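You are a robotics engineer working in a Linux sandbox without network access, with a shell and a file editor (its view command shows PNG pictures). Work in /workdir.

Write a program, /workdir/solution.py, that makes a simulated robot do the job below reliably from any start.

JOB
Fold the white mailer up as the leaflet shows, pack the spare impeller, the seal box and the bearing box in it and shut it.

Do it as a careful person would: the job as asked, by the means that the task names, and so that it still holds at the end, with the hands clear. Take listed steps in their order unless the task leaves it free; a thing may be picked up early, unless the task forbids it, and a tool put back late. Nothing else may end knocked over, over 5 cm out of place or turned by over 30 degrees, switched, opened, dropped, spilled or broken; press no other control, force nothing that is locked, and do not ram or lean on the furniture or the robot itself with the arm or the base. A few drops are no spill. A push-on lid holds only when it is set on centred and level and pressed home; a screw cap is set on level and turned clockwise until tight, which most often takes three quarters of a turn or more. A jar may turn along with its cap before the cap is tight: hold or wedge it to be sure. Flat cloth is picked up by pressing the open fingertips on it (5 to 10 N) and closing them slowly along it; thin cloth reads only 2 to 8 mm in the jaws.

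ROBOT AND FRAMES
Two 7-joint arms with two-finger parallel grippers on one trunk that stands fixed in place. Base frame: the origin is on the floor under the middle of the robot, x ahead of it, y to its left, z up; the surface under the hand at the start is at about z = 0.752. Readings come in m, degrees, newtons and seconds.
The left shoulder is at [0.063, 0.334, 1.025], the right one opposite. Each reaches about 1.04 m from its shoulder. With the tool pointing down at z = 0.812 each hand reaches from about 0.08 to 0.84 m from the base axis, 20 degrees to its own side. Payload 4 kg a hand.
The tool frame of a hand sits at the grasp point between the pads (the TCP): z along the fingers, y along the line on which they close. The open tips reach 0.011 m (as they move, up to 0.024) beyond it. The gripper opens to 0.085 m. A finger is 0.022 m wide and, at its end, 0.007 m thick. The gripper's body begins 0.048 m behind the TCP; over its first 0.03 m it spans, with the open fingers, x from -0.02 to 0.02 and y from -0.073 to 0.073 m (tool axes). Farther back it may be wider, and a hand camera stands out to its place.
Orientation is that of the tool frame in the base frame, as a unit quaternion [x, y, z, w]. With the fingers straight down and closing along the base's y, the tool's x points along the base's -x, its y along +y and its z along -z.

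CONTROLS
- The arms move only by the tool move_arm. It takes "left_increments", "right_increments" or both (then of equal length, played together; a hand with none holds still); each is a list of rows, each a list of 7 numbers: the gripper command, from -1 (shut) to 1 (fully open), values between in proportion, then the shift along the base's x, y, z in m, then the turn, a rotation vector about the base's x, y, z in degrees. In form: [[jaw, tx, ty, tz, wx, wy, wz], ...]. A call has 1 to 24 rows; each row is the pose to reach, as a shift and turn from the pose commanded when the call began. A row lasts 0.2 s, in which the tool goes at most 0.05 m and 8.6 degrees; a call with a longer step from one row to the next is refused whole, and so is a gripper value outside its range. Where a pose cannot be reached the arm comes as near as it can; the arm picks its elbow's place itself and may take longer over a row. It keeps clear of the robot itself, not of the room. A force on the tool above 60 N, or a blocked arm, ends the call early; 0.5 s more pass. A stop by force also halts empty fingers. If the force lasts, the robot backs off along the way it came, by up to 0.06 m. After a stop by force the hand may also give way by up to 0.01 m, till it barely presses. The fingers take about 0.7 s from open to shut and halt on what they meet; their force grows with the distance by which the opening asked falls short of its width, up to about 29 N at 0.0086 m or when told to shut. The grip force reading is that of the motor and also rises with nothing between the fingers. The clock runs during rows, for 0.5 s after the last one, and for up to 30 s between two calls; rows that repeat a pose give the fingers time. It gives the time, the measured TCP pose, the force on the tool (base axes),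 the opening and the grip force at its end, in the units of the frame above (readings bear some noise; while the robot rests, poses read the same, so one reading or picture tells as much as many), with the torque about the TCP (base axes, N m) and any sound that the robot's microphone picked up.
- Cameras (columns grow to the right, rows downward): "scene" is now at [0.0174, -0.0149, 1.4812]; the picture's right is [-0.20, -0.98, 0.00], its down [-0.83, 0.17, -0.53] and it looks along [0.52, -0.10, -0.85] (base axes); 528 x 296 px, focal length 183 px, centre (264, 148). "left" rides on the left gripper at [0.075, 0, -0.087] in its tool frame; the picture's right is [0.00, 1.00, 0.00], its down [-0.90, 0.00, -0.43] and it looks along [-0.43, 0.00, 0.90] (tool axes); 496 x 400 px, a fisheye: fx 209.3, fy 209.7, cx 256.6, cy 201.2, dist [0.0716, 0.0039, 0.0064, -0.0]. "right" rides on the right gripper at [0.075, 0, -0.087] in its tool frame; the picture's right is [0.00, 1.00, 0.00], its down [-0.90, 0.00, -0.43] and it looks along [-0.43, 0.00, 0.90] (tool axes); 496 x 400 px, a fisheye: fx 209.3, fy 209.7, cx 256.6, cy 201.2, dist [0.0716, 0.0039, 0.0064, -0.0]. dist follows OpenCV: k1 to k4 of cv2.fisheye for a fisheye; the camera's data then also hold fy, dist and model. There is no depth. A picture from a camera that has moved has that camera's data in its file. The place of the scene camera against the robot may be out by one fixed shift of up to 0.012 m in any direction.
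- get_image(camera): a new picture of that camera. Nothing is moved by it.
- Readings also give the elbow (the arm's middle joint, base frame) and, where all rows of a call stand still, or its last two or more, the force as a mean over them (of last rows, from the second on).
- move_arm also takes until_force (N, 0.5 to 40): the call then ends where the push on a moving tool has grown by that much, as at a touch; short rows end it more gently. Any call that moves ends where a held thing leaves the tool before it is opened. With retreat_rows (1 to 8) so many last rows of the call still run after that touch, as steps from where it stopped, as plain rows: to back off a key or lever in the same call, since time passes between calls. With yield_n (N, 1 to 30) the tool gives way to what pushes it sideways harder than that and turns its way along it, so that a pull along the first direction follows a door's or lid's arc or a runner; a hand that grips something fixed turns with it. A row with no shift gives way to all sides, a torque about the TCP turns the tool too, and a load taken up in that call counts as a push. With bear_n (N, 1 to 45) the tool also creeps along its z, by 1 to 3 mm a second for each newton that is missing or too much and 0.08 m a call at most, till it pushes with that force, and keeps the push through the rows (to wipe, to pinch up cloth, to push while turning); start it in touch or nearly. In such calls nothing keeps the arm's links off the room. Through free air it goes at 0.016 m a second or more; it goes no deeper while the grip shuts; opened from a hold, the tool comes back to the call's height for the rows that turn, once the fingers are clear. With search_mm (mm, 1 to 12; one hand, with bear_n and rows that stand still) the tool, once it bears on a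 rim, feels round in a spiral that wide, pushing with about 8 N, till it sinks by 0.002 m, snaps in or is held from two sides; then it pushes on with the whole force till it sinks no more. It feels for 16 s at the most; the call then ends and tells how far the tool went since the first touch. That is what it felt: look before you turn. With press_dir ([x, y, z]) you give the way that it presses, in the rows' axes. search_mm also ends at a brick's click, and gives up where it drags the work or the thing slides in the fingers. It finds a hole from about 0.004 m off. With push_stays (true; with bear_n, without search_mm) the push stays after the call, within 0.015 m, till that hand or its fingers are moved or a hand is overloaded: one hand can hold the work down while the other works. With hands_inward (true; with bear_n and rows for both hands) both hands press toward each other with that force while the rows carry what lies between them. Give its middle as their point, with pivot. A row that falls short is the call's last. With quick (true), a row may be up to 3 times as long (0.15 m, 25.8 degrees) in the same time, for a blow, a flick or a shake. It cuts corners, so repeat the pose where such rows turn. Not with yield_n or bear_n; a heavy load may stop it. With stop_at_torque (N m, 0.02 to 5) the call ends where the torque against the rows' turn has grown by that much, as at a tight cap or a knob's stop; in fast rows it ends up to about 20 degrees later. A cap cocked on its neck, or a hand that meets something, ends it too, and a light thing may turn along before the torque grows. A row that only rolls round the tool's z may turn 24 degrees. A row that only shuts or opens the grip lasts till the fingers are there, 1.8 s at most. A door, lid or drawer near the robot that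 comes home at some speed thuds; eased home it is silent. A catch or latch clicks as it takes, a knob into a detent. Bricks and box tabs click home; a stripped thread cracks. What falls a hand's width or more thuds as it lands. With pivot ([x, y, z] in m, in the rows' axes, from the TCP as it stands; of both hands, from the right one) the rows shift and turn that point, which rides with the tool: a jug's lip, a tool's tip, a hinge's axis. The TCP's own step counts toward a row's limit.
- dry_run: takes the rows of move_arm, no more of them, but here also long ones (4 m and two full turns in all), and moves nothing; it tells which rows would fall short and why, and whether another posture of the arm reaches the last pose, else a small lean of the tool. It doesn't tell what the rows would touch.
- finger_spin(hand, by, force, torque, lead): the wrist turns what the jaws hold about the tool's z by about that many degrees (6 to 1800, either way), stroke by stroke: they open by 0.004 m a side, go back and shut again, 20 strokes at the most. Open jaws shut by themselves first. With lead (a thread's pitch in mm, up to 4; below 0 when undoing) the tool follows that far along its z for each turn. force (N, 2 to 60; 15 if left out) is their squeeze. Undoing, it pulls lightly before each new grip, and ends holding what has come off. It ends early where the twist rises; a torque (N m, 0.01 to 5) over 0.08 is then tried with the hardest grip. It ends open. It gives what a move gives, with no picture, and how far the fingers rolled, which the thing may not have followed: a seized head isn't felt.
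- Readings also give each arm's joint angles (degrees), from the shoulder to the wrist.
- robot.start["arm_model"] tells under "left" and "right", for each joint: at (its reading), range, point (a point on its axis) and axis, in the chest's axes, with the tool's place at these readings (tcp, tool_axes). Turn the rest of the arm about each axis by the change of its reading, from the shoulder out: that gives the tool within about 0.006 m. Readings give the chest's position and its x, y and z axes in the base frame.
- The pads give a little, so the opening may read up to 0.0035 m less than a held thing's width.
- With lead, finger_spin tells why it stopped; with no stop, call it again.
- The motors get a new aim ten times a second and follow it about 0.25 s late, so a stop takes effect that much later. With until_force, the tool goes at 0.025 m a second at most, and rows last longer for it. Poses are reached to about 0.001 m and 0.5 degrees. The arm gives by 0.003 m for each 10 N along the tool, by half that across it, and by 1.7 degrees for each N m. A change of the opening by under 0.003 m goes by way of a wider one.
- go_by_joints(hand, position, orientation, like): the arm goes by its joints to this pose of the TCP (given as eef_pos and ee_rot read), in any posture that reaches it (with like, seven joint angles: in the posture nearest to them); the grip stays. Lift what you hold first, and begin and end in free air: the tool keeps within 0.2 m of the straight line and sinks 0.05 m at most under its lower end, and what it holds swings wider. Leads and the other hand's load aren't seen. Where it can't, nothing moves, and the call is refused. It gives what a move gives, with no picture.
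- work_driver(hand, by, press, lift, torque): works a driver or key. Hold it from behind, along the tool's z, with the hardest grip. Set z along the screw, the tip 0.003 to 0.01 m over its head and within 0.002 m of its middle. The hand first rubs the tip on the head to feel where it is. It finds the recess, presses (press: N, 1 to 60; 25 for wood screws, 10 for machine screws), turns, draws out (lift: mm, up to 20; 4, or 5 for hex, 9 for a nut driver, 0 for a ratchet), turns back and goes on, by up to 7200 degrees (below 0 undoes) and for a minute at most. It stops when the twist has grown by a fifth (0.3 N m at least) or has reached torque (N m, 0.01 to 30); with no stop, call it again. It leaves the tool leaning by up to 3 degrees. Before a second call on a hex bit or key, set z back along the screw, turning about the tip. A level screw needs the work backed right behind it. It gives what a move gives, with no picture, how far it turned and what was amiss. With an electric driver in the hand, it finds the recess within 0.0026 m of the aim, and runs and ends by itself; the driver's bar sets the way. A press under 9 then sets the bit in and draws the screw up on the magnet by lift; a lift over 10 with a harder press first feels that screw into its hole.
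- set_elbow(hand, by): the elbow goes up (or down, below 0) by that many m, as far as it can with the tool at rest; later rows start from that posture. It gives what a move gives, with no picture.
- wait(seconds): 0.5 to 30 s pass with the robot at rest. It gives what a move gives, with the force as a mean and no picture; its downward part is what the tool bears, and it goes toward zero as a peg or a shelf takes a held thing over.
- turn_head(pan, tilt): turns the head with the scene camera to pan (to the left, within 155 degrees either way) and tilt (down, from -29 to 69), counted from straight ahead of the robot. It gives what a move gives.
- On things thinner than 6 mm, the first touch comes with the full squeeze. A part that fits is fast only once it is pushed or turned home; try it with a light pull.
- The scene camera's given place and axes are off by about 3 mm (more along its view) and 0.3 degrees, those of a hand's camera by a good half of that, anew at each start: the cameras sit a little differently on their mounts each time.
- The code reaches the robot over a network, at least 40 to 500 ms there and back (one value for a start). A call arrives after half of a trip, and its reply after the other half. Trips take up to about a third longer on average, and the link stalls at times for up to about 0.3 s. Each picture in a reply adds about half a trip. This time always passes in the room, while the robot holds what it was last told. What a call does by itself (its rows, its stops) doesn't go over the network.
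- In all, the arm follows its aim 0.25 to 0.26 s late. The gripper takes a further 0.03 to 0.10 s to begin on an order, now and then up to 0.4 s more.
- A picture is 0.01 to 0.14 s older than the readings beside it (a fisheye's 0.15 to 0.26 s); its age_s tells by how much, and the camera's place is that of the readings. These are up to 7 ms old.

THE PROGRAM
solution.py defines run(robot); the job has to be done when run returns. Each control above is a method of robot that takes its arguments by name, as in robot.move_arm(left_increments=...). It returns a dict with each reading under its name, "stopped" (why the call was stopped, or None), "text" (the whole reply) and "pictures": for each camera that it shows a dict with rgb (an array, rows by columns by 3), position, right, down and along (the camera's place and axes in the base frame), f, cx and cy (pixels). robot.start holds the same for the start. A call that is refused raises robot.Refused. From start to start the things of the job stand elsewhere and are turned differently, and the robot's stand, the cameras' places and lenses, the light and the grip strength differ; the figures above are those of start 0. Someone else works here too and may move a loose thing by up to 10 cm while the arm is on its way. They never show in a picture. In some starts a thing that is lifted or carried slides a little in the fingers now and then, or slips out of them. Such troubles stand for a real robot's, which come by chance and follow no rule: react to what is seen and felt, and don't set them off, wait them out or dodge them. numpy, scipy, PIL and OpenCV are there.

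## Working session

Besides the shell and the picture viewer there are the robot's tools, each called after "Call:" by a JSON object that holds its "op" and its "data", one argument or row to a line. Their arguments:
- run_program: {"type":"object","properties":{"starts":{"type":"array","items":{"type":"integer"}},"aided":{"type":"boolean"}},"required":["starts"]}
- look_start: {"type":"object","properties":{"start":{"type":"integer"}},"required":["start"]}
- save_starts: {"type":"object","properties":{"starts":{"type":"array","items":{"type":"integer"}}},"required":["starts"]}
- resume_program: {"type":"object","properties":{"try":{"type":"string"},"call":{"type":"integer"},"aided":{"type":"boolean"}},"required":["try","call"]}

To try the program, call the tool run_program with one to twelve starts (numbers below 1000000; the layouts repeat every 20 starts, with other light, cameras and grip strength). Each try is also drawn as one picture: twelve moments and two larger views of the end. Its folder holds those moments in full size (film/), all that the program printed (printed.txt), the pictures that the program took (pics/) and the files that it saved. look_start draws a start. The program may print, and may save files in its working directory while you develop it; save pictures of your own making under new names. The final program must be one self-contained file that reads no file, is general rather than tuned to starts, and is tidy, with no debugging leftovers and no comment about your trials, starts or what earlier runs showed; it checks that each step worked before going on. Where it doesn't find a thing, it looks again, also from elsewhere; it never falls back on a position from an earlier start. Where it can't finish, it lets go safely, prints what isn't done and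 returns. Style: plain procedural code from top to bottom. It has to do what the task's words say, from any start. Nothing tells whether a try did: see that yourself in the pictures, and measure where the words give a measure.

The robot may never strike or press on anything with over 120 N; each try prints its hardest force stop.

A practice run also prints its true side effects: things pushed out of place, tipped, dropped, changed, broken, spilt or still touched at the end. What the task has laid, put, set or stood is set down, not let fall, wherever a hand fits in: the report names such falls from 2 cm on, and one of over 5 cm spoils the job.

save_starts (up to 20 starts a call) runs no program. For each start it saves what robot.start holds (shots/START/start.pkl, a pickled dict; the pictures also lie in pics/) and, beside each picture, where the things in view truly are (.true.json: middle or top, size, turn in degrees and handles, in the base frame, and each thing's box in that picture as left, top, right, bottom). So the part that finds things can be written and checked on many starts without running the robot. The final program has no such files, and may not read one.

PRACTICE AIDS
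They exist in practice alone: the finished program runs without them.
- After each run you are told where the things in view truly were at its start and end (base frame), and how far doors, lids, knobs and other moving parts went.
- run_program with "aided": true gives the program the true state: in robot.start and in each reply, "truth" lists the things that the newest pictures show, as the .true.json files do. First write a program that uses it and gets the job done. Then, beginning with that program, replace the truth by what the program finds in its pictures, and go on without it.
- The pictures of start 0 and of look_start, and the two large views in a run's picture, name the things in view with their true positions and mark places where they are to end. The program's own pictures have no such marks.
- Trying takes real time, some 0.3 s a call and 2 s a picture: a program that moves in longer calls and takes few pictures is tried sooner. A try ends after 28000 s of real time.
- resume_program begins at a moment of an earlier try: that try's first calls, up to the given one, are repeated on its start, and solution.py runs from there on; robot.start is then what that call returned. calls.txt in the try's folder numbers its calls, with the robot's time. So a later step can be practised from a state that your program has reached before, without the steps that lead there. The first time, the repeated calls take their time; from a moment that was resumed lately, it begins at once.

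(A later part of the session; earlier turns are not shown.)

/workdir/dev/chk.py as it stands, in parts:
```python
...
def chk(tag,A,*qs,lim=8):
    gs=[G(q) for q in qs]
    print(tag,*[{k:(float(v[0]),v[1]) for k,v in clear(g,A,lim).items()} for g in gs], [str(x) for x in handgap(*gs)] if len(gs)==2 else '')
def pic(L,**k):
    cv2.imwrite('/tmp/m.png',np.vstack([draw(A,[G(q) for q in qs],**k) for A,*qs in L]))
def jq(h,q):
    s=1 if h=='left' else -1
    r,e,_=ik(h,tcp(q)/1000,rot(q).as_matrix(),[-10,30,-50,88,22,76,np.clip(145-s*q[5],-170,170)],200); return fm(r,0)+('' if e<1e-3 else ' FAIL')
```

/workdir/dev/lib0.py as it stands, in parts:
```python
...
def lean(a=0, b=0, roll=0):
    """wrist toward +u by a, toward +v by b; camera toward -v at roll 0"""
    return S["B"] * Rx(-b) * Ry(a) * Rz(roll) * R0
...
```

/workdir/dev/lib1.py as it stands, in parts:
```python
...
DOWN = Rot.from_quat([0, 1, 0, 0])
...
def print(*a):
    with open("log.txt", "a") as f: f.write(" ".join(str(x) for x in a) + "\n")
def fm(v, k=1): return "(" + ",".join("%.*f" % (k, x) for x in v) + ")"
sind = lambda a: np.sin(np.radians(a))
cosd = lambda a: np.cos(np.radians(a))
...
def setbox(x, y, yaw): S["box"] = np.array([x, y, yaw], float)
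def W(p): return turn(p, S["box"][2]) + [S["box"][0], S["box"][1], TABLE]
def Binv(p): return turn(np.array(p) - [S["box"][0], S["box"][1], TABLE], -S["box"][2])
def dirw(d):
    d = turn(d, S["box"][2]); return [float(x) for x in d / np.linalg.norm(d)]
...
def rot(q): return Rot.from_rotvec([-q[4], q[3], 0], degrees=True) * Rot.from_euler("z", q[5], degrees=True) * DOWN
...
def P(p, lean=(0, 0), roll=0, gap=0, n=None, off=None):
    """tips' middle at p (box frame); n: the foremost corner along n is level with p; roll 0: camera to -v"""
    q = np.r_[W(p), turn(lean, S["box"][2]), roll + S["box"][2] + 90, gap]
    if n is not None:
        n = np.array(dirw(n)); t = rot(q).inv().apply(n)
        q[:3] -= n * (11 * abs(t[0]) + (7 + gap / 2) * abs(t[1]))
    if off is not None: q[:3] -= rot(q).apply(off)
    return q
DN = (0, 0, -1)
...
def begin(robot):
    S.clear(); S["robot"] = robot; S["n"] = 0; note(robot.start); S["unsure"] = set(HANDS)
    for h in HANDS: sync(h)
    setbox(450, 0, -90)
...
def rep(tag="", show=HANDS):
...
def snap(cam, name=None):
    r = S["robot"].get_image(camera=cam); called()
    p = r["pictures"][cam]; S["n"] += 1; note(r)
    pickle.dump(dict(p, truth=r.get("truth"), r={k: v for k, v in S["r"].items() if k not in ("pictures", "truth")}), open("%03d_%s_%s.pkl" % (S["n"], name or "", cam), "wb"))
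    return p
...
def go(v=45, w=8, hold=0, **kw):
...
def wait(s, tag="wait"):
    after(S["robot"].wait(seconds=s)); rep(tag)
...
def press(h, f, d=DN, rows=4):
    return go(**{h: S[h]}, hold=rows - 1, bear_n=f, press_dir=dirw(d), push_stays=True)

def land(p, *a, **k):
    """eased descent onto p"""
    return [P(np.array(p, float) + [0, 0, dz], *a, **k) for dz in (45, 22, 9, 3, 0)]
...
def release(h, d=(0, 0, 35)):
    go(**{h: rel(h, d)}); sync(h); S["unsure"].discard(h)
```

```bash
cd /workdir; cat dev/e6.py; echo ------; cat dev/e9.py; echo -----; cat dev/show.sh; echo ----; cat dev/model.py; echo ----; cat dev/chk.py; echo ---; cat dev/t.py; echo ---; cat dev/cam.py
```

```text
def run(robot):
    begin(robot); truebox(); rep("start")
    joints("left", P([-150,-62,150])); joints("right", P([150,62,150])); rep("home")
    def cage(c, z): return dict(left=P([-138-7-c,-53.5-11-c,z]), right=P([138+7+c,53.5+11+c,z]))
    go(**cage(7,8)); go(**cage(7,-1),v=5); rep("down"); go(**cage(0.5,-1),v=4); rep("in")
    setbox(450,0,-90); go(**cage(0.5,-1),v=10,w=3); rep("moved")
    go(**cage(5,3)); go(**cage(5,120)); snap("scene"); rep("up"); truebox()
    U=-25; H=(25,20)
    go(right=[P([15,38,60],H,n=DN),P([15,38,5],H,n=DN)], left=[P([U,-131,120],n=(0,1,0)),P([U,-131,6],n=(0,1,0))])
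    press("right",32); rep("press")
    go(left=P([U,-128,-2],n=(0,1,0)), v=5); 
    go(left=S["left"],hold=3,bear_n=15,press_dir=dirw([0,1,0])); rep("bear")
    go(left=[rel("left",[0,74.6*(1-cosd(t)),74.6*sind(t)]) for t in np.arange(3,55,3)], bear_n=15, press_dir=dirw([0,1,0])); rep("lift")
    def at(th, r=60):
        n=np.array([0,sind(th),cosd(th)]); k=np.clip((th-54)/60,0,1)
        return P(np.array([U-25*k,-51.4-r*cosd(th),1.35+r*sind(th)])-1.35*n,(-20*k,-10*k),n=n)
    go(left=[at(62,70),at(70,66)]+[at(t) for t in np.arange(80,136,9)]); rep("134")
    for t in (140,144,148,152):
        go(left=at(t),v=4); rep(str(t))
    snap("scene"); snap("right")
    wait(15)
    go(left=[at(t) for t in np.arange(140,69,-10)]); rep("rel"); wait(3)
    go(left=[rel("left",[0,0,80]),P([-200,0,200])],right=[rel("right",[0,0,30]),P([150,0,150])]); snap("scene"); rep("end")
------
def pt(th,U,r): return np.array([U,51.4+r*cosd(th),1.35+r*sind(th)])
def nn(th): return np.array([0,-sind(th),cosd(th)])
def main(robot):
    begin(robot); setbox(454,0,-91)
    def fw(ph,gap,r=45):
        a=0.45*ph
        return P([45,51.4-102.8*cosd(ph)+r*sind(a),1.35+102.8*sind(ph)+r*cosd(a)],(10,a),-90,gap)
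    LE=(52,0); H=(-25,15); RO=-15
    go(right=[fw(0,40,130),fw(0,40,70),fw(0,40)], left=[P([-60,105,130],H,90),*land([-60,105,6],H,90,n=DN)])
    press("left",22)
    go(right=fw(0,0),hold=3); rep("pinch")
    go(right=[fw(a,0) for a in range(6,67,6)]); rep("66")
    go(right=[fw(a,0) for a in range(58,29,-7)]); release("left",(-15,10,35))
    H=(-25,-10)
    go(left=[rel("left",[-40,0,70]),P([-130,40,150],(-30,0),45)]); rep("off")
    go(right=[fw(a,0) for a in range(21,-1,-7)],left=P([-100,0,130],H)); rep("0")
    go(left=[P([-55,-10,100],H),*land([-55,-10,6],H,n=DN)]); press("left",20); rep("press")
    go(right=fw(0,30),hold=2); rep("open")
    go(right=[fw(0,30,110),P([200,100,130],(35,0),-45),P([200,250,70],LE,RO),P([125,250,20],LE,RO)])
    go(right=[P([85,252,16],LE,RO),P([64,254,22],LE,RO)],v=25); rep("under"); snap("scene")
    def at(th,U,r,le): return under(pt(th,U,r),nn(th),le,RO,s=20) if U==78 else P(pt(th,U,r)-1.35*nn(th),le,RO,n=nn(th))
    go(right=[at(*a) for a in((20,78,208,LE),(30,78,208,(52,2)),(40,78,208,(52,4)))],v=30); rep("40")
    if (ang("back wall") or 50)<22: return
    UP=[at(*a) for a in((52,78,208,(52,6)),(65,78,208,(52,10)),(76,78,208,(52,12)),(88,55,200,(50,14)),(100,55,198,(50,16)))]
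    go(right=UP,v=30); rep("100"); snap("scene")
    go(right=UP[::-1][1:],v=30); rep("52")
    H=(-45,0)
    release("left"); go(left=[P([-65,-15,110],(-30,0),n=DN),P([-150,-20,100],H,n=DN),*land([-150,-20,8],H,n=DN)]); rep("moved")
    press("left",20); rep("press")
    go(right=UP+[at(*a) for a in((112,55,192,(48,20)),(126,50,180,(35,24)))],v=30); rep("126")
    go(right=[at(*a) for a in((127,40,140,(15,24)),(128,30,100,(5,22)),(129,30,62,(0,20)))],v=30); rep("129"); snap("scene")
    go(right=at(135,30,62,(0,15)),v=6); rep("135")
    for t in (143,148,152):
        go(right=at(t,30,62,(0,10)),v=4); rep(str(t))
    snap("scene")
    wait(15)
    go(right=[at(*a) for a in((135,30,62,(0,15)),(129,30,62,(0,20)),(127,30,100,(5,22)),(126,40,140,(15,24)),(123,50,180,(35,24)),(110,55,192,(48,20)),(95,55,198,(50,16)),(75,55,200,(50,14)))]); rep("rel"); wait(3)
    release("left",(-20,0,35))
    go(right=[rel("right",[90,10,20]),P([250,50,200])],left=[P([-230,-50,200])]); snap("scene"); rep("end")
-----
#!/bin/bash
# show.sh [cols scale]: log of the newest run and a montage of its pictures
cd /workdir; date +%H:%M; d=$(ls -d runs/* | tail -1); echo $d; cat $d/log.txt; tail -5 $d/printed.txt; ls $d/*.pkl >/dev/null 2>&1 && python3 dev/mont.py /tmp/m.png ${1:-3} ${2:-1} $d/*.pkl
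----
import numpy as np, pickle, cv2
from scipy.spatial.transform import Rotation as Rot
AM = pickle.load(open('/workdir/shots/0/start.pkl','rb'))['arm_model']
CHEST = np.array([0,0,1.0247])
def fk(h, q):
    m=AM[h]; R=np.eye(3); t=np.zeros(3); pts=[]; axs=[]
    for i in range(7):
        p=np.array(m['point'][i]); a=np.array(m['axis'][i]); a=a/np.linalg.norm(a)
        pts.append(R@p+t+CHEST); axs.append(R@a)
        Ri=Rot.from_rotvec(a*np.radians(q[i]-m['at'][i])).as_matrix()
        t=R@(p-Ri@p)+t; R=R@Ri
    return R@np.array(m['tcp'])+t+CHEST, R@np.array(m['tool_axes']).T, np.array(pts), np.array(axs)
def ik(h,p,R,q0,it=60):
    q=np.array(q0,float); rng=np.array(AM[h]['range'])
    for _ in range(it):
        P,M,pts,ax=fk(h,q)
        e=np.r_[p-P,0.3*Rot.from_matrix(R@M.T).as_rotvec()]
        if np.linalg.norm(e)<1e-4: break
        J=np.vstack([np.cross(ax,P-pts).T,0.3*ax.T])
        dq=np.degrees(J.T@np.linalg.solve(J@J.T+1e-4*np.eye(6),e))
        q=np.clip(q+dq*min(1,10/np.abs(dq).max()),rng[:,0],rng[:,1])
    return q,np.linalg.norm(e),pts

# gripper as boxes (tool frame, mm): (centre, half sizes, rotation about x)
def link(a,b,hw,hx):
    a=np.array(a,float);b=np.array(b,float);d=b-a;L=np.linalg.norm(d);z=np.array([0,d[0],d[1]])/L
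    x=np.array([1.,0,0]); return (np.r_[0,(a+b)/2],np.array([hx,hw,L/2+hw*0.5]),np.c_[x,np.cross(z,x),z])
def gripper(gap):
    B={}; I=np.eye(3)
    dy=gap/2-5.0; dz=np.sqrt(57.1**2-dy**2); ang=np.arctan2(37.6,43)-np.arctan2(dy,dz)
    for s,n in((1,'+'),(-1,'-')):
        k=np.array([30.6,54.9-138.6]); of=k+np.array([31.5*np.cos(ang)+4.1*np.sin(ang),31.5*np.sin(ang)-4.1*np.cos(ang)])
        inf=k+[dy,dz]; ik_=np.array([12.7,61.4-138.6]); ij=ik_+[dy,dz]; pad=inf+[-22,32.4]
        m=lambda p:(s*p[0],p[1])
        B['pad'+n]=(np.array([0,s*(gap/2+3.5),pad[1]]),np.array([11,3.5,18.75]),I)
        B['fin'+n]=link(m(inf),m(ij+[2,5]),6,13.5)
        B['out'+n]=link(m(of),m(inf),5.5,13.5)
        B['okn'+n]=link(m(k),m(of),6,11)
        B['ikn'+n]=link(m(ik_),m(ij),6,19.5)
    B['palm']=(np.array([0,0,-80.]),np.array([15,30,20.]),I)
    B['base']=(np.array([0,0,-130.]),np.array([37.5,37.5,32.]),I)
    B['wrist']=(np.array([0,0,-230.]),np.array([40,40,70.]),I)
    B['cam']=(np.array([81,0,-100.]),np.array([13,13,11.]),Rot.from_euler('y',-25.5,degrees=True).as_matrix())
    B['box']=(np.array([-44,0,-101.]),np.array([13,18,19.]),I)
    B['vis']=(np.array([55,0,-153.]),np.array([22,45,12.]),I)
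    return B
def place(B,p,R): return {n:(p+R@c,h,R@M) for n,(c,h,M) in B.items()}
def boxdist(b,P):
    c,h,M=b; q=np.abs((P-c)@M)-h
    return np.linalg.norm(np.maximum(q,0),axis=-1)+np.minimum(q.max(-1),0)
def corners(b):
    c,h,M=b; return np.array([c+M@(h*[i,j,k]) for i in(-1,1) for j in(-1,1) for k in(-1,1)])
def edgepts(b,n=9):
    C=corners(b); out=[]
    for i in range(8):
        for k in (1,2,4):
            if not i&k: out.append(np.linspace(C[i],C[i|k],n))
    return np.vstack(out)

def mir(P): return [(-u,v) for u,v in P][::-1]
EAR=[(90,55),(134,55),(138,59),(138,109),(113,122.5),(90,124)]
WING=[(81.5,127.5),(100,131),(118,141),(135,155),(148.5,170),(148.5,196),(81.5,219.5)]
PAN={'floor':(None,None,None,[(-93.3,-51.4),(93.3,-51.4),(93.3,51.4),(-93.3,51.4)]),
 'fw':('floor',(0,-51.4),(-1,0),[(-90,-126),(90,-126),(90,-51.4),(-90,-51.4)]),
 'bw':('floor',(0,51.4),(1,0),[(-90,51.4),(90,51.4),(90,125.8),(-90,125.8)]),
 'lid':('bw',(0,125.8),(1,0),[(-82.5,125.8),(82.5,125.8),(82.5,225.5),(-82.5,225.5)]),
 'tf':('lid',(0,225.5),(1,0),[(-78,225.5),(78,225.5),(78,275),(72,289),(58,295),(-58,295),(-72,289),(-78,275)])}
for s,n in((1,'r'),(-1,'l')):
    f=(lambda P:P) if s>0 else mir
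    PAN[n+'be']=('bw',(90*s,0),(0,-s),f(EAR)); PAN[n+'fe']=('fw',(90*s,0),(0,-s),f([(u,-v) for u,v in EAR]))
    PAN[n+'ow']=('floor',(93.4*s,0),(0,-s),f([(93.4,-53.5),(168,-53.5),(168,53.5),(93.4,53.5)]))
    PAN[n+'wt']=(n+'ow',(168*s,0),(0,-s),f([(168,-49),(175,-49),(175,49),(168,49)]))
    PAN[n+'iw']=(n+'wt',(175*s,0),(0,-s),f([(175,-49),(248.5,-46),(248.5,46),(175,49)]))
    PAN[n+'lw']=('lid',(81.5*s,0),(0,-s),f(WING))
def frames(A):
    F={}
    for n,(par,piv,ax,poly) in PAN.items():
        if par is None: F[n]=(np.eye(3),np.array([0,0,1.35])); continue
        R,t=F[par]; p=np.r_[piv,0.]; Ri=Rot.from_rotvec(np.r_[ax,0.]*np.radians(A.get(n,0))).as_matrix()
        F[n]=(R@Ri,R@(p-Ri@p)+t)
    return F
def _samp(poly,d=3):
    P=np.array(poly,np.float32); out=[np.linspace(P[i],P[(i+1)%len(P)],int(np.linalg.norm(P[i]-P[(i+1)%len(P)])/1.5)+2) for i in range(len(P))]
    g=np.array([(u,v) for u in np.arange(P[:,0].min(),P[:,0].max(),d) for v in np.arange(P[:,1].min(),P[:,1].max(),d) if cv2.pointPolygonTest(P,(float(u),float(v)),False)>0])
    Q=np.vstack(out+[g]); return np.c_[Q,np.zeros(len(Q))]
SAMP={n:_samp(v[3]) for n,v in PAN.items()}
def cardpts(A):
    F=frames(A); return {n:SAMP[n]@F[n][0].T+F[n][1] for n in PAN}
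def clear(G,A,lim=8):
    out={}
    for n,P in cardpts(A).items():
        for k,b in G.items():
            d=boxdist(b,P).min()-1.35
            if d<lim and d<out.get(n,(99,))[0]: out[n]=(round(d,1),k)
    d,k=min((corners(b)[:,2].min(),k) for k,b in G.items())
    if d<lim: out['table']=(round(d,1),k)
    return out
def handgap(G1,G2):
    return min((round(min(boxdist(b,edgepts(a)).min(),boxdist(a,edgepts(b)).min()),1),k,l) for k,a in G1.items() for l,b in G2.items())
def draw(A,Gs,views=((0,0),(90,0),(0,90),(-35,30)),size=400,sc=0.85,centre=(0,20,90)):
    F=frames(A); ims=[]
    polys=[(np.c_[np.array(v[3]),np.zeros(len(v[3]))]@F[n][0].T+F[n][1],(235,235,235)) for n,v in PAN.items()]
    for G,col in zip(Gs,((200,120,60),(60,120,220))):
        for b in G.values():
            C=corners(b)
            for f in((0,1,3,2),(4,5,7,6),(0,1,5,4),(2,3,7,6),(0,2,6,4),(1,3,7,5)): polys.append((C[list(f)],col))
    for az,el in views:
        M=(Rot.from_euler('x',el,degrees=True)*Rot.from_euler('z',-az,degrees=True)).as_matrix()
        im=np.full((size,size,3),(90,140,90),np.uint8); zb=np.full((size,size),1e9); yy,xx=np.mgrid[:size,:size]
        for P,col in polys:
            Q=(P-centre)@M.T; q=np.c_[size/2+Q[:,0]*sc,size/2-Q[:,2]*sc,Q[:,1]]
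            n=np.cross(q[1]-q[0],q[2]-q[0]); n/=np.linalg.norm(n)+1e-9
            m=np.zeros((size,size),np.uint8); pi=np.round(q[:,:2]).astype(np.int32); cv2.fillPoly(m,[pi],1); cv2.polylines(m,[pi],True,2)
            z=np.clip(q[0,2]-(n[0]*(xx-q[0,0])+n[1]*(yy-q[0,1]))/(n[2] if abs(n[2])>1e-3 else 1e-3),q[:,2].min(),q[:,2].max())-(m==2)*1.0
            k=(m>0)&(z<zb); zb[k]=z[k]; im[k]=np.array(col)*(0.55+0.45*abs(n[2])); im[k&(m==2)]=(20,20,20)
        ims.append(im)
    return np.hstack(ims)
----
import builtins
exec(open('/workdir/dev/lib1.py').read()); print=builtins.print
from model import gripper, place, clear, handgap, draw, ik, fk, frames
setbox(450,0,-90)
def G(q): return place(gripper(q[6]), Binv(tcp(q)), (Rot.from_euler('z',-S['box'][2],degrees=True)*rot(q)).as_matrix())
def chk(tag,A,*qs,lim=8):
    gs=[G(q) for q in qs]
    print(tag,*[{k:(float(v[0]),v[1]) for k,v in clear(g,A,lim).items()} for g in gs], [str(x) for x in handgap(*gs)] if len(gs)==2 else '')
def pic(L,**k):
    cv2.imwrite('/tmp/m.png',np.vstack([draw(A,[G(q) for q in qs],**k) for A,*qs in L]))
def jq(h,q):
    s=1 if h=='left' else -1
    r,e,_=ik(h,tcp(q)/1000,rot(q).as_matrix(),[-10,30,-50,88,22,76,np.clip(145-s*q[5],-170,170)],200); return fm(r,0)+('' if e<1e-3 else ' FAIL')
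---
from chk import *
H=P([-15,-5,2.7],(-25,-10),n=DN)
def ear(ph,e,r=33,z=17,le=54):
    n=np.array([-sind(ph),-e*cosd(ph),0])
    return P(np.array([90+r*cosd(ph),e*(51.4-r*sind(ph)),z])-1.35*n,(le,0),-10,n=n)
for e,k in((1,'rbe'),(-1,'rfe')):
  for ph in(-30,-12,10,30,60,90,110,130,150):
    A=dict(fw=88,bw=88,rbe=90 if e<0 else 0,rfe=-15); A[k]=max(ph,-12)
    q=ear(ph,e); chk((k,ph),A,q,H,lim=12); print('   ',fm(Binv(q[:3]),0),jq('right',q))
---
import numpy as np, cv2, pickle
def project(pic, P):
    d = np.asarray(P, float) - pic["position"]
    x, y, z = d @ pic["right"], d @ pic["down"], d @ pic["along"]
    if "dist" in pic:
        r = np.hypot(x, y) + 1e-9
        t = np.arctan2(r, z)
        k = pic["dist"]
        td = t * (1 + k[0] * t**2 + k[1] * t**4 + k[2] * t**6 + k[3] * t**8)
        return np.stack([pic["cx"] + pic["f"] * td * x / r, pic["cy"] + pic["fy"] * td * y / r], -1)
    z = np.maximum(z, 1e-6)
    return np.stack([pic["cx"] + pic["f"] * x / z, pic["cy"] + pic["f"] * y / z], -1)
def ortho(pic, c, yaw, z, u0,u1,v0,v1,res):
    a=np.radians(yaw); U=np.array([np.cos(a),np.sin(a),0]); V=np.array([-np.sin(a),np.cos(a),0])
    uu,vv=np.meshgrid(np.arange(u0,u1,res),np.arange(v1,v0,-res))
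    P=np.array([c[0],c[1],z])+uu[...,None]*U+vv[...,None]*V
    q=project(pic,P).astype(np.float32)
    return cv2.remap(pic["rgb"],q[...,0],q[...,1],cv2.INTER_CUBIC)
```

```bash
cd /workdir; ls runs; tail -8 runs/024_start14/calls.txt; wc -l runs/024_start14/calls.txt; cat runs/024_start14/log.txt
```

```text
002_start0
003_start0
004_start0
005_start0
006_start0
007_start0
008_start0
009_start0
010_start0
011_start0
012_start0
013_start14
014_start14
015_start14
016_start14
017_start14
018_start14
019_start14
020_start14
021_start14
022_start14
023_start14
024_start14
54 104.2 s move_arm
55 104.3 s get_image
56 120.0 s wait
57 123.4 s move_arm
58 127.0 s wait
59 127.9 s move_arm
60 131.3 s move_arm
61 131.4 s get_image
61 runs/024_start14/calls.txt
pinch   L(-61,104,7)F(-4,-6,23) R(45,-52,46)F(1,-0,0)g3.3 | (-0,0,2) y-91 t0 fw=90 lfe=-16 rfe=-16 #3
66      L(-60,105,7)F(-3,-5,22) R(48,31,133)F(4,-1,-3)g3.3 | (3,31,49) y-89 t62 bw=61 fw=58 lbe=1 lfe=-16 llw=1 lid=1 rfe=-16 #4
off     L(-129,41,151)F(1,1,0) R(46,-27,96)F(0,0,-1)g2.8 | (1,6,28) y-89 t29 bw=28 fw=75 lbe=1 lfe=-16 rfe=-16 #7
0       L(-100,0,130)F(1,-1,-0) R(45,-52,48)F(-1,0,1)g2.8 | (-0,0,3) y-91 t1 bw=21 fw=90 lbe=1 lfe=-16 rfe=-16 #8
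press   L(-55,-9,5)F(-2,-3,20) R(45,-52,46)F(2,0,-1)g2.8 | (1,-1,2) y-91 t0 bw=21 fw=90 lbe=1 lfe=-16 low=1 rfe=-16 #10
open    L(-55,-9,5)F(-2,-3,21) R(45,-52,47)F(-0,-0,0)g30.0 | (1,-1,1) y-91 t0 bw=21 fw=88 lbe=1 lfe=-16 rfe=-16 #11
under   L(-54,-9,5)F(-1,-4,19) R(64,254,23)F(0,0,0) | (1,0,1) y-91 t0 bw=21 fw=88 lbe=1 lfe=-16 #13
40      L(-54,-9,5)F(-2,-3,20) R(68,218,115)F(-0,0,-1) | (1,0,1) y-91 t0 bw=38 fw=88 lbe=1 lfe=-16 llw=1 lid=3 #15
100     L(-54,-9,5)F(-2,-3,20) R(56,30,198)F(0,1,-1) | (1,0,1) y-91 t0 bw=95 fw=88 lbe=1 lfe=-16 llw=1 lid=8 tf=1 #16
52      L(-54,-9,5)F(-2,-3,20) R(67,187,144)F(1,0,-1) | (1,0,1) y-91 t0 bw=50 fw=88 lbe=1 lfe=-16 llw=1 lid=2 tf=1 #18
moved   L(-150,-21,13)F(-0,-0,-0) R(68,187,144)F(-0,0,0) | (0,-1,2) y-91 t0 fw=88 lbe=1 lfe=-16 llw=1 lid=2 tf=1 #20
press   L(-150,-20,6)F(-2,-2,20) R(68,187,145)F(-0,0,-1) | (0,-1,2) y-91 t0 fw=88 lbe=1 lfe=-16 llw=1 lwt=1 lid=2 tf=1 #21
126     L(-150,-20,6)F(-2,-2,20) R(50,-46,154)F(1,1,2) | (0,-1,2) y-91 t0 fw=88 lbe=1 lfe=-15 llw=1 lwt=1 lid=6 rfe=-15 tf=1 #22
129     L(-150,-20,6)F(-2,-3,21) R(31,20,54)F(0,1,2) | (1,-1,2) y-91 t0 bw=127 fw=88 lbe=1 lfe=-15 llw=1 lwt=1 lid=1 #23
135     L(-150,-20,6)F(-2,-2,20) R(30,13,51)F(-2,2,1) | (1,-1,2) y-91 t0 bw=134 fw=88 lfe=-15 llw=1 lwt=1 lid=1 #25
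143     L(-150,-20,6)F(-2,-3,21) R(30,9,48)F(1,4,4) | (1,-1,2) y-91 t0 bw=138 fw=88 lbe=-4 lfe=-15 llw=1 lwt=1 lid=1 rbe=-3 #26
148     L(-150,-20,6)F(-3,-2,21) R(30,7,44)F(2,6,8) | (1,-1,2) y-91 t0 bw=142 fw=88 lbe=-8 lfe=-15 llw=1 lwt=1 lid=1 rbe=-8 #27
152     L(-150,-20,6)F(-2,-2,20) R(30,4,42)F(2,5,11) | (1,-1,1) y-91 t0 bw=144 fw=85 lbe=-15 lfe=-15 llw=1 lwt=1 rbe=-15 #28
wait    L(-150,-20,6)F(-2,-2,19) R(30,2,39)F(1,4,7) | (1,-1,2) y-91 t0 bw=147 fw=79 lbe=-25 lfe=-15 llw=1 lwt=1 rbe=-25 #30
rel     L(-150,-20,6)F(-2,-1,20) R(54,116,191)F(-0,-0,-0) | (1,-1,2) y-91 t0 bw=87 fw=79 lbe=-11 lfe=-15 llw=1 lwt=1 lid=2 tf=1 #31
wait    L(-150,-20,6)F(-2,-1,20) R(55,115,191)F(-0,-0,0) | (1,-1,2) y-91 t0 bw=87 fw=79 lbe=-11 lfe=-15 llw=1 lwt=1 lid=2 tf=1 #32
end     L(-231,-52,201)F(-1,0,0) R(250,51,201)F(-0,0,1) | (1,-1,1) y-91 t0 lbe=-11 lfe=-15 llw=1 lwt=1 rbe=-11 tf=1 #35
```

View /workdir/start0/pics/000_scene.png

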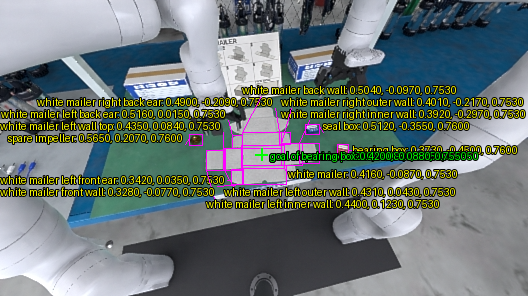

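```bash
cd /workdir; cat > dev/e10.py <<'EOF'
def ear(s,e,ph,r=33,z=17,le=54):
    n=np.array([-s*sind(ph),-e*cosd(ph),0])
    k=np.clip((ph-90)/50,0,1)*(e>0)
    return P(np.array([s*(90+r*cosd(ph)),e*(51.4-r*sind(ph)),z])-1.35*n,(s*le,-5*k),-10*s,n=n)
def main(robot):
    begin(robot); setbox(453,-1,-91)
    for s,hp,hh in((1,"right","left"),(-1,"left","right")):
        H=(-25*s,-10)
        go(**{hh:[P([-90*s,-20,170],H),P([-30*s,-10,110],H),*land([-15*s,-5,6],H,n=DN)], hp:[P([230*s,60,120],(40*s,0),-10*s),P([190*s,85,40],(54*s,0),-10*s)]})
        press(hh,20); rep("press")
        for e in(1,-1):
            go(**{hp:[P([180*s,85*e,25],(54*s,0),-10*s),ear(s,e,-38)]}); rep("behind")
            go(**{hp:[ear(s,e,a) for a in range(-30,91,15)]}); rep("90")
            go(**{hp:[ear(s,e,a) for a in range(100,141,10)]}); rep("140"); snap("scene")
            wait(2)
            go(**{hp:[ear(s,e,a) for a in range(125,44,-20)]+[P([175*s,25*e,25],(54*s,0),-10*s)]}); rep("out")
        go(**{hp:[P([220*s,-25,120],(30*s,0),-10*s)]})
        release(hh); go(**{hh:[P([-30*s,-10,120],H),P([-180*s,-20,170],H)]}); rep("off"); snap("scene")
EOF
cat dev/lib1.py dev/e10.py > solution.py
```

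```text
(no output)
```

Call:
{"op": "resume_program", "data": {
  "try": "024_start14",
  "call": 61,
  "aided": true
}}

```text
start 14: the program ran to its end; ended at 192 s after 35 calls; force stops 0; side effects: none; picture: runs/025_start14/film.png
truly, at the start (base frame, m): white mailer middle [0.436, -0.028, 0.753], turned -81.0 degrees; spare impeller middle [0.352, 0.368, 0.76], turned 37.0 degrees; white mailer inside top [0.44, -0.027, 0.755], turned -81.0 degrees; seal box middle [0.596, -0.29, 0.76], turned -121.0 degrees; bearing box middle [0.35, -0.283, 0.76], turned 121.0 degrees; white mailer right inner wall middle [0.469, -0.237, 0.753], turned to 0.0 degrees (shut 90.0, open 0.0); white mailer right wall top middle [0.463, -0.197, 0.753], turned to 0.0 degrees (shut 90.0, open 0.0); white mailer right outer wall middle [0.457, -0.157, 0.753], turned to -0.0 degrees (shut 90.0, open 0.0); white mailer right back ear middle [0.54, -0.125, 0.753], turned to 0.0 degrees (shut 90.0, open 0.0); white mailer left wall top middle [0.409, 0.142, 0.753], turned to 0.0 degrees (shut 90.0, open 0.0); white mailer left inner wall middle [0.403, 0.181, 0.753], turned to 0.0 degrees (shut 90.0, open 0.0); white mailer left outer wall middle [0.416, 0.102, 0.753], turned to -0.0 degrees (shut 90.0, open 0.0); white mailer right front ear middle [0.367, -0.153, 0.753], turned to -0.0 degrees (shut 90.0, open 0.0); white mailer left back ear middle [0.505, 0.097, 0.753], turned to 0.0 degrees (shut 90.0, open 0.0); white mailer right lid wing middle [0.626, -0.109, 0.753], turned to 0.0 degrees (shut 90.0, open 0.0); white mailer left front ear middle [0.332, 0.07, 0.753], turned to -0.0 degrees (shut 90.0, open 0.0)
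truly, at the end (base frame, m): white mailer middle [0.423, -0.027, 0.753], turned -83.0 degrees; spare impeller middle [0.352, 0.368, 0.76], turned 37.0 degrees; white mailer inside top [0.427, -0.026, 0.755], turned -83.0 degrees; seal box middle [0.596, -0.29, 0.76], turned -121.0 degrees; bearing box middle [0.35, -0.283, 0.76], turned 121.0 degrees; white mailer back wall middle [0.481, -0.02, 0.791], turned to 79.6 degrees (shut 90.0, open 0.0); white mailer front wall middle [0.371, -0.033, 0.791], turned to 88.4 degrees (shut 90.0, open 0.0); white mailer lid middle [0.498, -0.018, 0.876], turned to -1.4 degrees (shut 90.0, open 0.0); white mailer right back ear middle [0.471, -0.118, 0.793], turned to 73.8 degrees (shut 90.0, open 0.0); white mailer right front ear middle [0.404, -0.127, 0.79], turned to 70.0 degrees (shut 90.0, open 0.0); white mailer left back ear middle [0.47, 0.092, 0.788], turned to -6.6 degrees (shut 90.0, open 0.0); white mailer left front ear middle [0.352, 0.077, 0.789], turned to -15.4 degrees (shut 90.0, open 0.0); white mailer right lid wing middle [0.51, -0.127, 0.875], turned to 1.3 degrees (shut 90.0, open 0.0); white mailer right outer wall middle [0.439, -0.157, 0.754], turned to 0.2 degrees (shut 90.0, open 0.0); white mailer left lid wing middle [0.483, 0.091, 0.875], turned to 2.6 degrees (shut 90.0, open 0.0); white mailer left outer wall middle [0.407, 0.103, 0.754], turned to 0.0 degrees (shut 90.0, open 0.0)
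truly, parts that move: white mailer right inner wall turns from 90 (shut) to 0 (open) degrees: 0 at the start, 0 to 0.1 on the way, 0.1 at the end; white mailer right wall top turns from 90 (shut) to 0 (open) degrees: 0 at the start, 0 to 0.1 on the way, 0.1 at the end; white mailer right outer wall turns from 90 (shut) to 0 (open) degrees: -0 at the start, -0 to 0.4 on the way, 0.2 at the end; white mailer right back ear turns from 90 (shut) to 0 (open) degrees: 0 at the start, -25 to 132.5 on the way, 73.8 at the end; white mailer left wall top turns from 90 (shut) to 0 (open) degrees: 0 at the start, 0 to 1.2 on the way, 0.8 at the end; white mailer left inner wall turns from 90 (shut) to 0 (open) degrees: 0 at the start, 0 to 0 on the way, -0 at the end; white mailer left outer wall turns from 90 (shut) to 0 (open) degrees: -0 at the start, -0.1 to 1.1 on the way, 0 at the end; white mailer right front ear turns from 90 (shut) to 0 (open) degrees: -0 at the start, -16.6 to 137.8 on the way, 70 at the end
```

```bash
cd /workdir; bash dev/show.sh; cat dev/mont.py
```

```text
17:45
runs/025_start14
press   L(-14,-4,5)F(-4,-4,19) R(190,84,40)F(-1,-1,0) | (-0,0,1) y-91 t0 bw=87 fw=80 lbe=-11 lfe=-15 lid=1 rbe=-11 #2
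behind  L(-14,-4,5)F(-4,-3,21) R(109,81,16)F(0,-1,-0) | (-0,0,1) y-91 t0 bw=87 fw=80 lbe=-11 lfe=-15 lid=1 rbe=-11 #3
90      L(-14,-4,5)F(-4,-2,21) R(97,20,17)F(0,-0,-0) | (-0,0,1) y-91 t0 bw=91 fw=80 lbe=-11 lfe=-15 rbe=87 rfe=-15 rlw=2 #4
140     L(-14,-4,5)F(-4,-3,20) R(72,21,17)F(2,-1,1) | (-0,0,1) y-91 t0 bw=85 fw=80 lbe=-11 lfe=-15 lid=1 rbe=132 rfe=-15 rlw=2 #5
wait    L(-14,-4,5)F(-4,-3,21) R(73,21,17)F(1,-1,2) | (-0,1,1) y-91 t0 bw=84 fw=80 lbe=-11 lfe=-15 rbe=132 rfe=-15 rlw=1 #7
out     L(-14,-3,5)F(-4,-2,20) R(176,26,25)F(0,-0,0) | (-0,1,1) y-91 t0 bw=82 fw=80 lbe=-11 lfe=-15 lid=1 rbe=74 rfe=-15 #8
behind  L(-14,-3,5)F(-4,-2,19) R(112,-83,17)F(7,-1,1) | (-0,1,1) y-91 t0 bw=82 fw=82 lbe=-11 lfe=-15 lid=1 rbe=74 rfe=-17 #9
90      L(-14,-3,5)F(-3,-3,20) R(97,-18,17)F(1,0,1) | (-0,1,1) y-91 t0 bw=82 fw=91 lbe=-11 lfe=-15 rbe=74 rfe=84 rlw=1 #10
140     L(-14,-3,5)F(-3,-3,20) R(72,-21,18)F(1,1,0) | (-0,1,1) y-91 t0 bw=82 fw=86 lbe=-11 lfe=-15 lid=1 rbe=74 rfe=138 #11
wait    L(-14,-3,5)F(-4,-2,20) R(73,-21,17)F(1,0,0) | (-0,1,1) y-91 t0 bw=82 fw=86 lbe=-11 lfe=-15 lid=1 rbe=74 rfe=137 #13
out     L(-14,-3,5)F(-3,-3,20) R(175,-26,26)F(0,-0,-0) | (-0,1,1) y-91 t0 bw=82 fw=83 lbe=-11 lfe=-15 lid=1 rbe=74 rfe=77 #14
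off     L(-180,-20,171)F(-0,-0,0) R(221,-25,120)F(0,0,-0) | (-0,1,1) y-91 t0 lbe=-11 lfe=-15 llw=1 lwt=1 rbe=74 rfe=77 rlw=1 #17
press   L(-189,84,40)F(-0,-1,-1) R(16,1,22)F(2,10,21) | (-0,0,2) y-91 t0 bw=82 fw=89 lbe=-11 llw=1 lwt=1 lid=1 rbe=74 rfe=77 #20
behind  L(-107,81,17)F(-1,-1,0) R(16,1,21)F(1,9,20) | (-0,0,2) y-91 t0 bw=82 fw=89 lbe=-10 llw=1 lwt=1 lid=1 rbe=74 rfe=77 #21
90      L(-96,18,17)F(-0,-1,0) R(15,-5,5)F(6,-4,20) | (25,-33,1) y-81 t0 bw=83 fw=89 lbe=-6 llw=1 lwt=1 rbe=74 rfe=70 #22
140     L(-71,21,18)F(0,1,1) R(16,-5,5)F(7,-4,19) | (27,-32,1) y-82 t0 bw=88 fw=88 lbe=-3 lfe=-15 llw=1 lwt=1 lid=-2 rbe=74 rfe=70 #23
wait    L(-72,21,17)F(-0,1,-0) R(16,-4,5)F(6,-3,19) | (26,-32,1) y-82 t0 bw=88 fw=88 lbe=-3 lfe=-15 lwt=1 lid=-2 rbe=74 rfe=70 #25
out     L(-175,25,26)F(-0,-0,-0) R(16,-4,5)F(6,-3,20) | (26,-32,1) y-82 t0 bw=87 fw=88 lbe=-6 lwt=1 lid=-2 rbe=74 rfe=70 #26
behind  L(-107,-82,17)F(0,0,0) R(15,-4,5)F(4,-2,18) | (26,-32,1) y-82 t0 bw=87 fw=88 lbe=-6 lfe=-15 lwt=1 lid=-2 rbe=74 rfe=70 #27
90      L(-96,-18,17)F(-1,-0,1) R(15,-4,5)F(4,-3,18) | (26,-32,1) y-82 t0 bw=87 fw=88 lbe=-6 lfe=-15 lwt=1 lid=-2 rbe=74 rfe=70 #28
140     L(-72,-20,17)F(-0,0,-0) R(16,-2,5)F(4,1,17) | (27,-30,1) y-83 t0 bw=80 fw=88 lbe=-6 lfe=-15 llw=3 lwt=1 lid=-1 rbe=74 rfe=70 #29
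wait    L(-72,-21,17)F(0,0,0) R(16,-2,5)F(5,-0,18) | (27,-30,1) y-83 t0 bw=80 fw=88 lbe=-7 lfe=-15 llw=3 lwt=1 lid=-1 rbe=74 rfe=70 #31
out     L(-175,-25,26)F(-0,0,-0) R(16,-2,5)F(5,0,18) | (27,-30,1) y-83 t0 bw=80 fw=88 lbe=-7 lfe=-15 lwt=1 lid=-1 rbe=74 rfe=70 #32
   resync right 26 (5,40,-33,120,53,4,100)
SHORT   L(-219,-25,121)F(-0,0,-0) R(15,-6,32)F(-1,-1,-0) | (27,-30,1) y-83 t0 bw=80 fw=88 lbe=-7 lfe=-15 llw=3 lid=-1 rbe=74 rfe=70 rlw=1 #34
import sys, pickle, glob
from PIL import Image, ImageDraw
def load(f):
    return Image.fromarray(pickle.load(open(f,'rb'))['rgb']) if f.endswith('pkl') else Image.open(f).convert('RGB')
out, cols, sc = sys.argv[1], int(sys.argv[2]), float(sys.argv[3])
fs = sys.argv[4:]
ims=[load(f) for f in fs]
ims=[i.resize((int(i.width*sc),int(i.height*sc)),Image.LANCZOS) for i in ims]
w=max(i.width for i in ims); h=max(i.height for i in ims)
W=Image.new('RGB',(w*min(cols,len(ims)),h*((len(ims)+cols-1)//cols)))
for k,i in enumerate(ims):
    ImageDraw.Draw(i).text((3,3),fs[k].split('/')[-1],fill=(255,255,0))
    W.paste(i,((k%cols)*w,(k//cols)*h))
W.save(out)
```

```bash
cd /workdir/dev; cat > side.py <<'EOF'
def tilted(q,s,a):
    """q carried along when the box is tipped by a about its side crease at -s"""
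    R=Rot.from_rotvec(np.array(dirw([0,-s,0]))*a,degrees=True); c=W([-93.4*s,0,0])
    return pose(c+R.apply(q[:3]-c),R*rot(q),q[6],q[5])
def pose(tip,R,gap,near):
    up=-R.apply([0,0,1]); lean=up[:2]/(np.hypot(*up[:2])+1e-9)*np.degrees(np.arccos(np.clip(up[2],-1,1)))
    psi=(Rot.from_rotvec([-lean[1],lean[0],0],degrees=True).inv()*R*DOWN.inv()).as_rotvec(degrees=True)[2]
    return np.r_[tip,lean,psi+360*round((near-psi)/360),gap]
def pinch(s,gap,z=45): return P([-25*s-(z-45)*0.3*s,-51.4,z],(-28*s,0),90*s,gap)
VS=-8
def raise_(s,th,r,le):
    n=np.array([-s*sind(th),0,cosd(th)]); p=np.array([s*(93.4+r*cosd(th)),VS,1.35+r*sind(th)])
    return P(p-1.35*n,(s*le,-6*th/90),-12*s*(le/52)**2,n=n)
def rollin(s,b,le,r=50,out=96.5,gap=None):
    p=np.array([93.4-7*sind(b/2)-r*sind(b)+1.35*cosd(b),76+7*cosd(b/2)+r*cosd(b)+1.35*sind(b)])
    k=7*np.clip((105-b)/30,0,1)
    y=np.array([cosd(le),-sind(le)]); p=p+k*y
    if gap is None: gap=(out-p[0])/y[0]
    p=p+y*gap/2
    return P([s*p[0],VS,p[1]],(s*le,-7),0,gap)
EOF
cat > t.py <<'EOF'
from chk import *
exec(open('side.py').read())
B=dict(fw=88,bw=85,rbe=90,rfe=90,lbe=75,lfe=75)
chk('hold',dict(B,rbe=75,rfe=75),P([0,-5,2.7],(8,-8),n=DN),lim=14)
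H=pinch(1,2.7); print(jq('left',H), jq('right',pinch(-1,2.7)))
chk('pinchopen',B,pinch(1,40),lim=14)
chk('pinchopen',dict(B,low=90,lwt=90,liw=90,lbe=90,lfe=90),pinch(1,40),lim=14)
L=[]
for th,r,le in((5,130,52),(20,130,52),(40,130,52),(60,130,45),(80,130,35),(90,130,30)):
    q=raise_(1,th,r,le); A=dict(B,row=th); chk(('raise',th),A,q,H,lim=14); print('   ',fm(Binv(q[:3]),0),jq('right',q))
for b,le,g in((20,28,15),(45,25,45),(70,20,62),(90,18,None),(110,14,None),(135,8,None),(155,3,None),(170,0,None),(180,0,None)):
    q=rollin(1,b,le,gap=g); A=dict(B,row=90,rwt=b/2,riw=b/2); chk(('roll',b),A,q,H,lim=14); print('   ',fm(Binv(q[:3]),0),'%.0f'%q[6],jq('right',q))
    if b in(45,110,170): L.append((A,q,H))
pic(L,size=300,sc=0.7)
EOF
python3 t.py
```

```text
hold {'floor': (-0.1, 'pad-'), 'table': (2.4, 'pad-')} 
(-8,44,-46,119,21,15,45) (-8,44,-46,119,21,15,45)
pinchopen {} 
pinchopen {} 
('raise', 5) {'riw': (-4.7, 'pad-'), 'table': (-3.6, 'pad-')} {'fw': (-2.6, 'pad+')} ['237.6', 'pad+', 'pad-']
    (224,-8,4) (-59,76,-58,111,16,34,175)
('raise', 20) {'riw': (-4.8, 'pad+')} {'fw': (-2.6, 'pad+')} ['229.7', 'pad+', 'pad-']
    (219,-8,37) (-59,72,-60,113,12,34,175)
('raise', 40) {'riw': (0.2, 'pad+')} {'fw': (-2.6, 'pad+')} ['213.0', 'pad+', 'pad-']
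    (200,-8,77) (-59,66,-64,116,8,32,174)
('raise', 60) {'riw': (0.5, 'pad+')} {'fw': (-2.6, 'pad+')} ['173.6', 'pad+', 'cam']
    (167,-8,109) (-53,55,-65,119,6,28,168)
('raise', 80) {'riw': (0.1, 'pad+')} {'fw': (-2.6, 'pad+')} ['124.1', 'fin+', 'cam']
    (125,-8,128) (-40,41,-63,119,7,25,157)
('raise', 90) {'riw': (-0.1, 'pad+')} {'fw': (-2.6, 'pad+')} ['94.6', 'out+', 'cam']
    (102,-8,131) (-32,36,-60,118,10,26,149)
('roll', 20) {'riw': (-0.5, 'pad+')} {'fw': (-2.6, 'pad+')} ['75.6', 'fin+', 'cam']
    (89,-8,124) 15 (-26,35,-57,118,13,24,148)
('roll', 45) {'riw': (-0.7, 'pad+')} {'fw': (-2.6, 'pad+')} ['54.4', 'fin+', 'cam']
    (83,-8,106) 45 (-19,35,-52,118,18,22,141)
('roll', 70) {'row': (12.8, 'pad-'), 'rwt': (12.8, 'pad-'), 'riw': (-1.1, 'pad+')} {'fw': (-2.6, 'pad+')} ['41.7', 'out+', 'cam']
    (79,-8,87) 62 (-10,35,-45,117,25,23,132)
('roll', 90) {'rbe': (7.3, 'pad-'), 'rfe': (5.0, 'pad-'), 'row': (1.7, 'pad-'), 'rwt': (5.3, 'pad-'), 'riw': (-1.9, 'pad+')} {'fw': (-2.6, 'pad+')} ['32.8', 'out+', 'cam']
    (69,-8,72) 58 (-4,36,-41,116,28,22,127)
('roll', 110) {'rbe': (6.6, 'pad-'), 'rfe': (5.1, 'pad-'), 'row': (1.6, 'pad-'), 'rwt': (7.8, 'pad-'), 'riw': (-0.9, 'pad+')} {'fw': (-2.6, 'pad+')} ['28.7', 'out+', 'cam']
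    (68,-8,57) 58 (2,37,-37,115,33,24,120)
('roll', 135) {'rbe': (6.1, 'pad-'), 'rfe': (5.1, 'pad-'), 'row': (1.7, 'pad-'), 'rwt': (7.0, 'pad-'), 'riw': (-0.9, 'pad+')} {'fw': (-2.6, 'pad+')} ['39.8', 'okn+', 'cam']
    (74,-8,41) 46 (8,38,-34,113,38,29,113)
('roll', 155) {'rbe': (5.8, 'pad-'), 'rfe': (5.1, 'pad-'), 'row': (1.8, 'pad-'), 'rwt': (5.0, 'ikn-'), 'riw': (-0.5, 'pad+')} {'fw': (-2.6, 'pad+')} ['42.6', 'vis', 'cam']
    (80,-8,32) 32 (12,39,-32,111,41,34,109)
('roll', 170) {'rbe': (5.7, 'pad-'), 'rfe': (5.2, 'pad-'), 'row': (1.7, 'pad-'), 'rwt': (2.8, 'ikn-'), 'riw': (-0.2, 'pad+')} {'fw': (-2.6, 'pad+')} ['39.9', 'vis', 'cam']
    (86,-8,28) 20 (14,40,-32,110,42,37,107)
('roll', 180) {'rbe': (4.2, 'pad+'), 'rfe': (3.6, 'pad+'), 'row': (1.7, 'pad-'), 'rwt': (1.6, 'ikn+'), 'riw': (-0.0, 'pad+')} {'fw': (-2.6, 'pad+')} ['44.2', 'vis', 'cam']
    (91,-8,26) 11 (13,40,-31,110,42,36,107)
```

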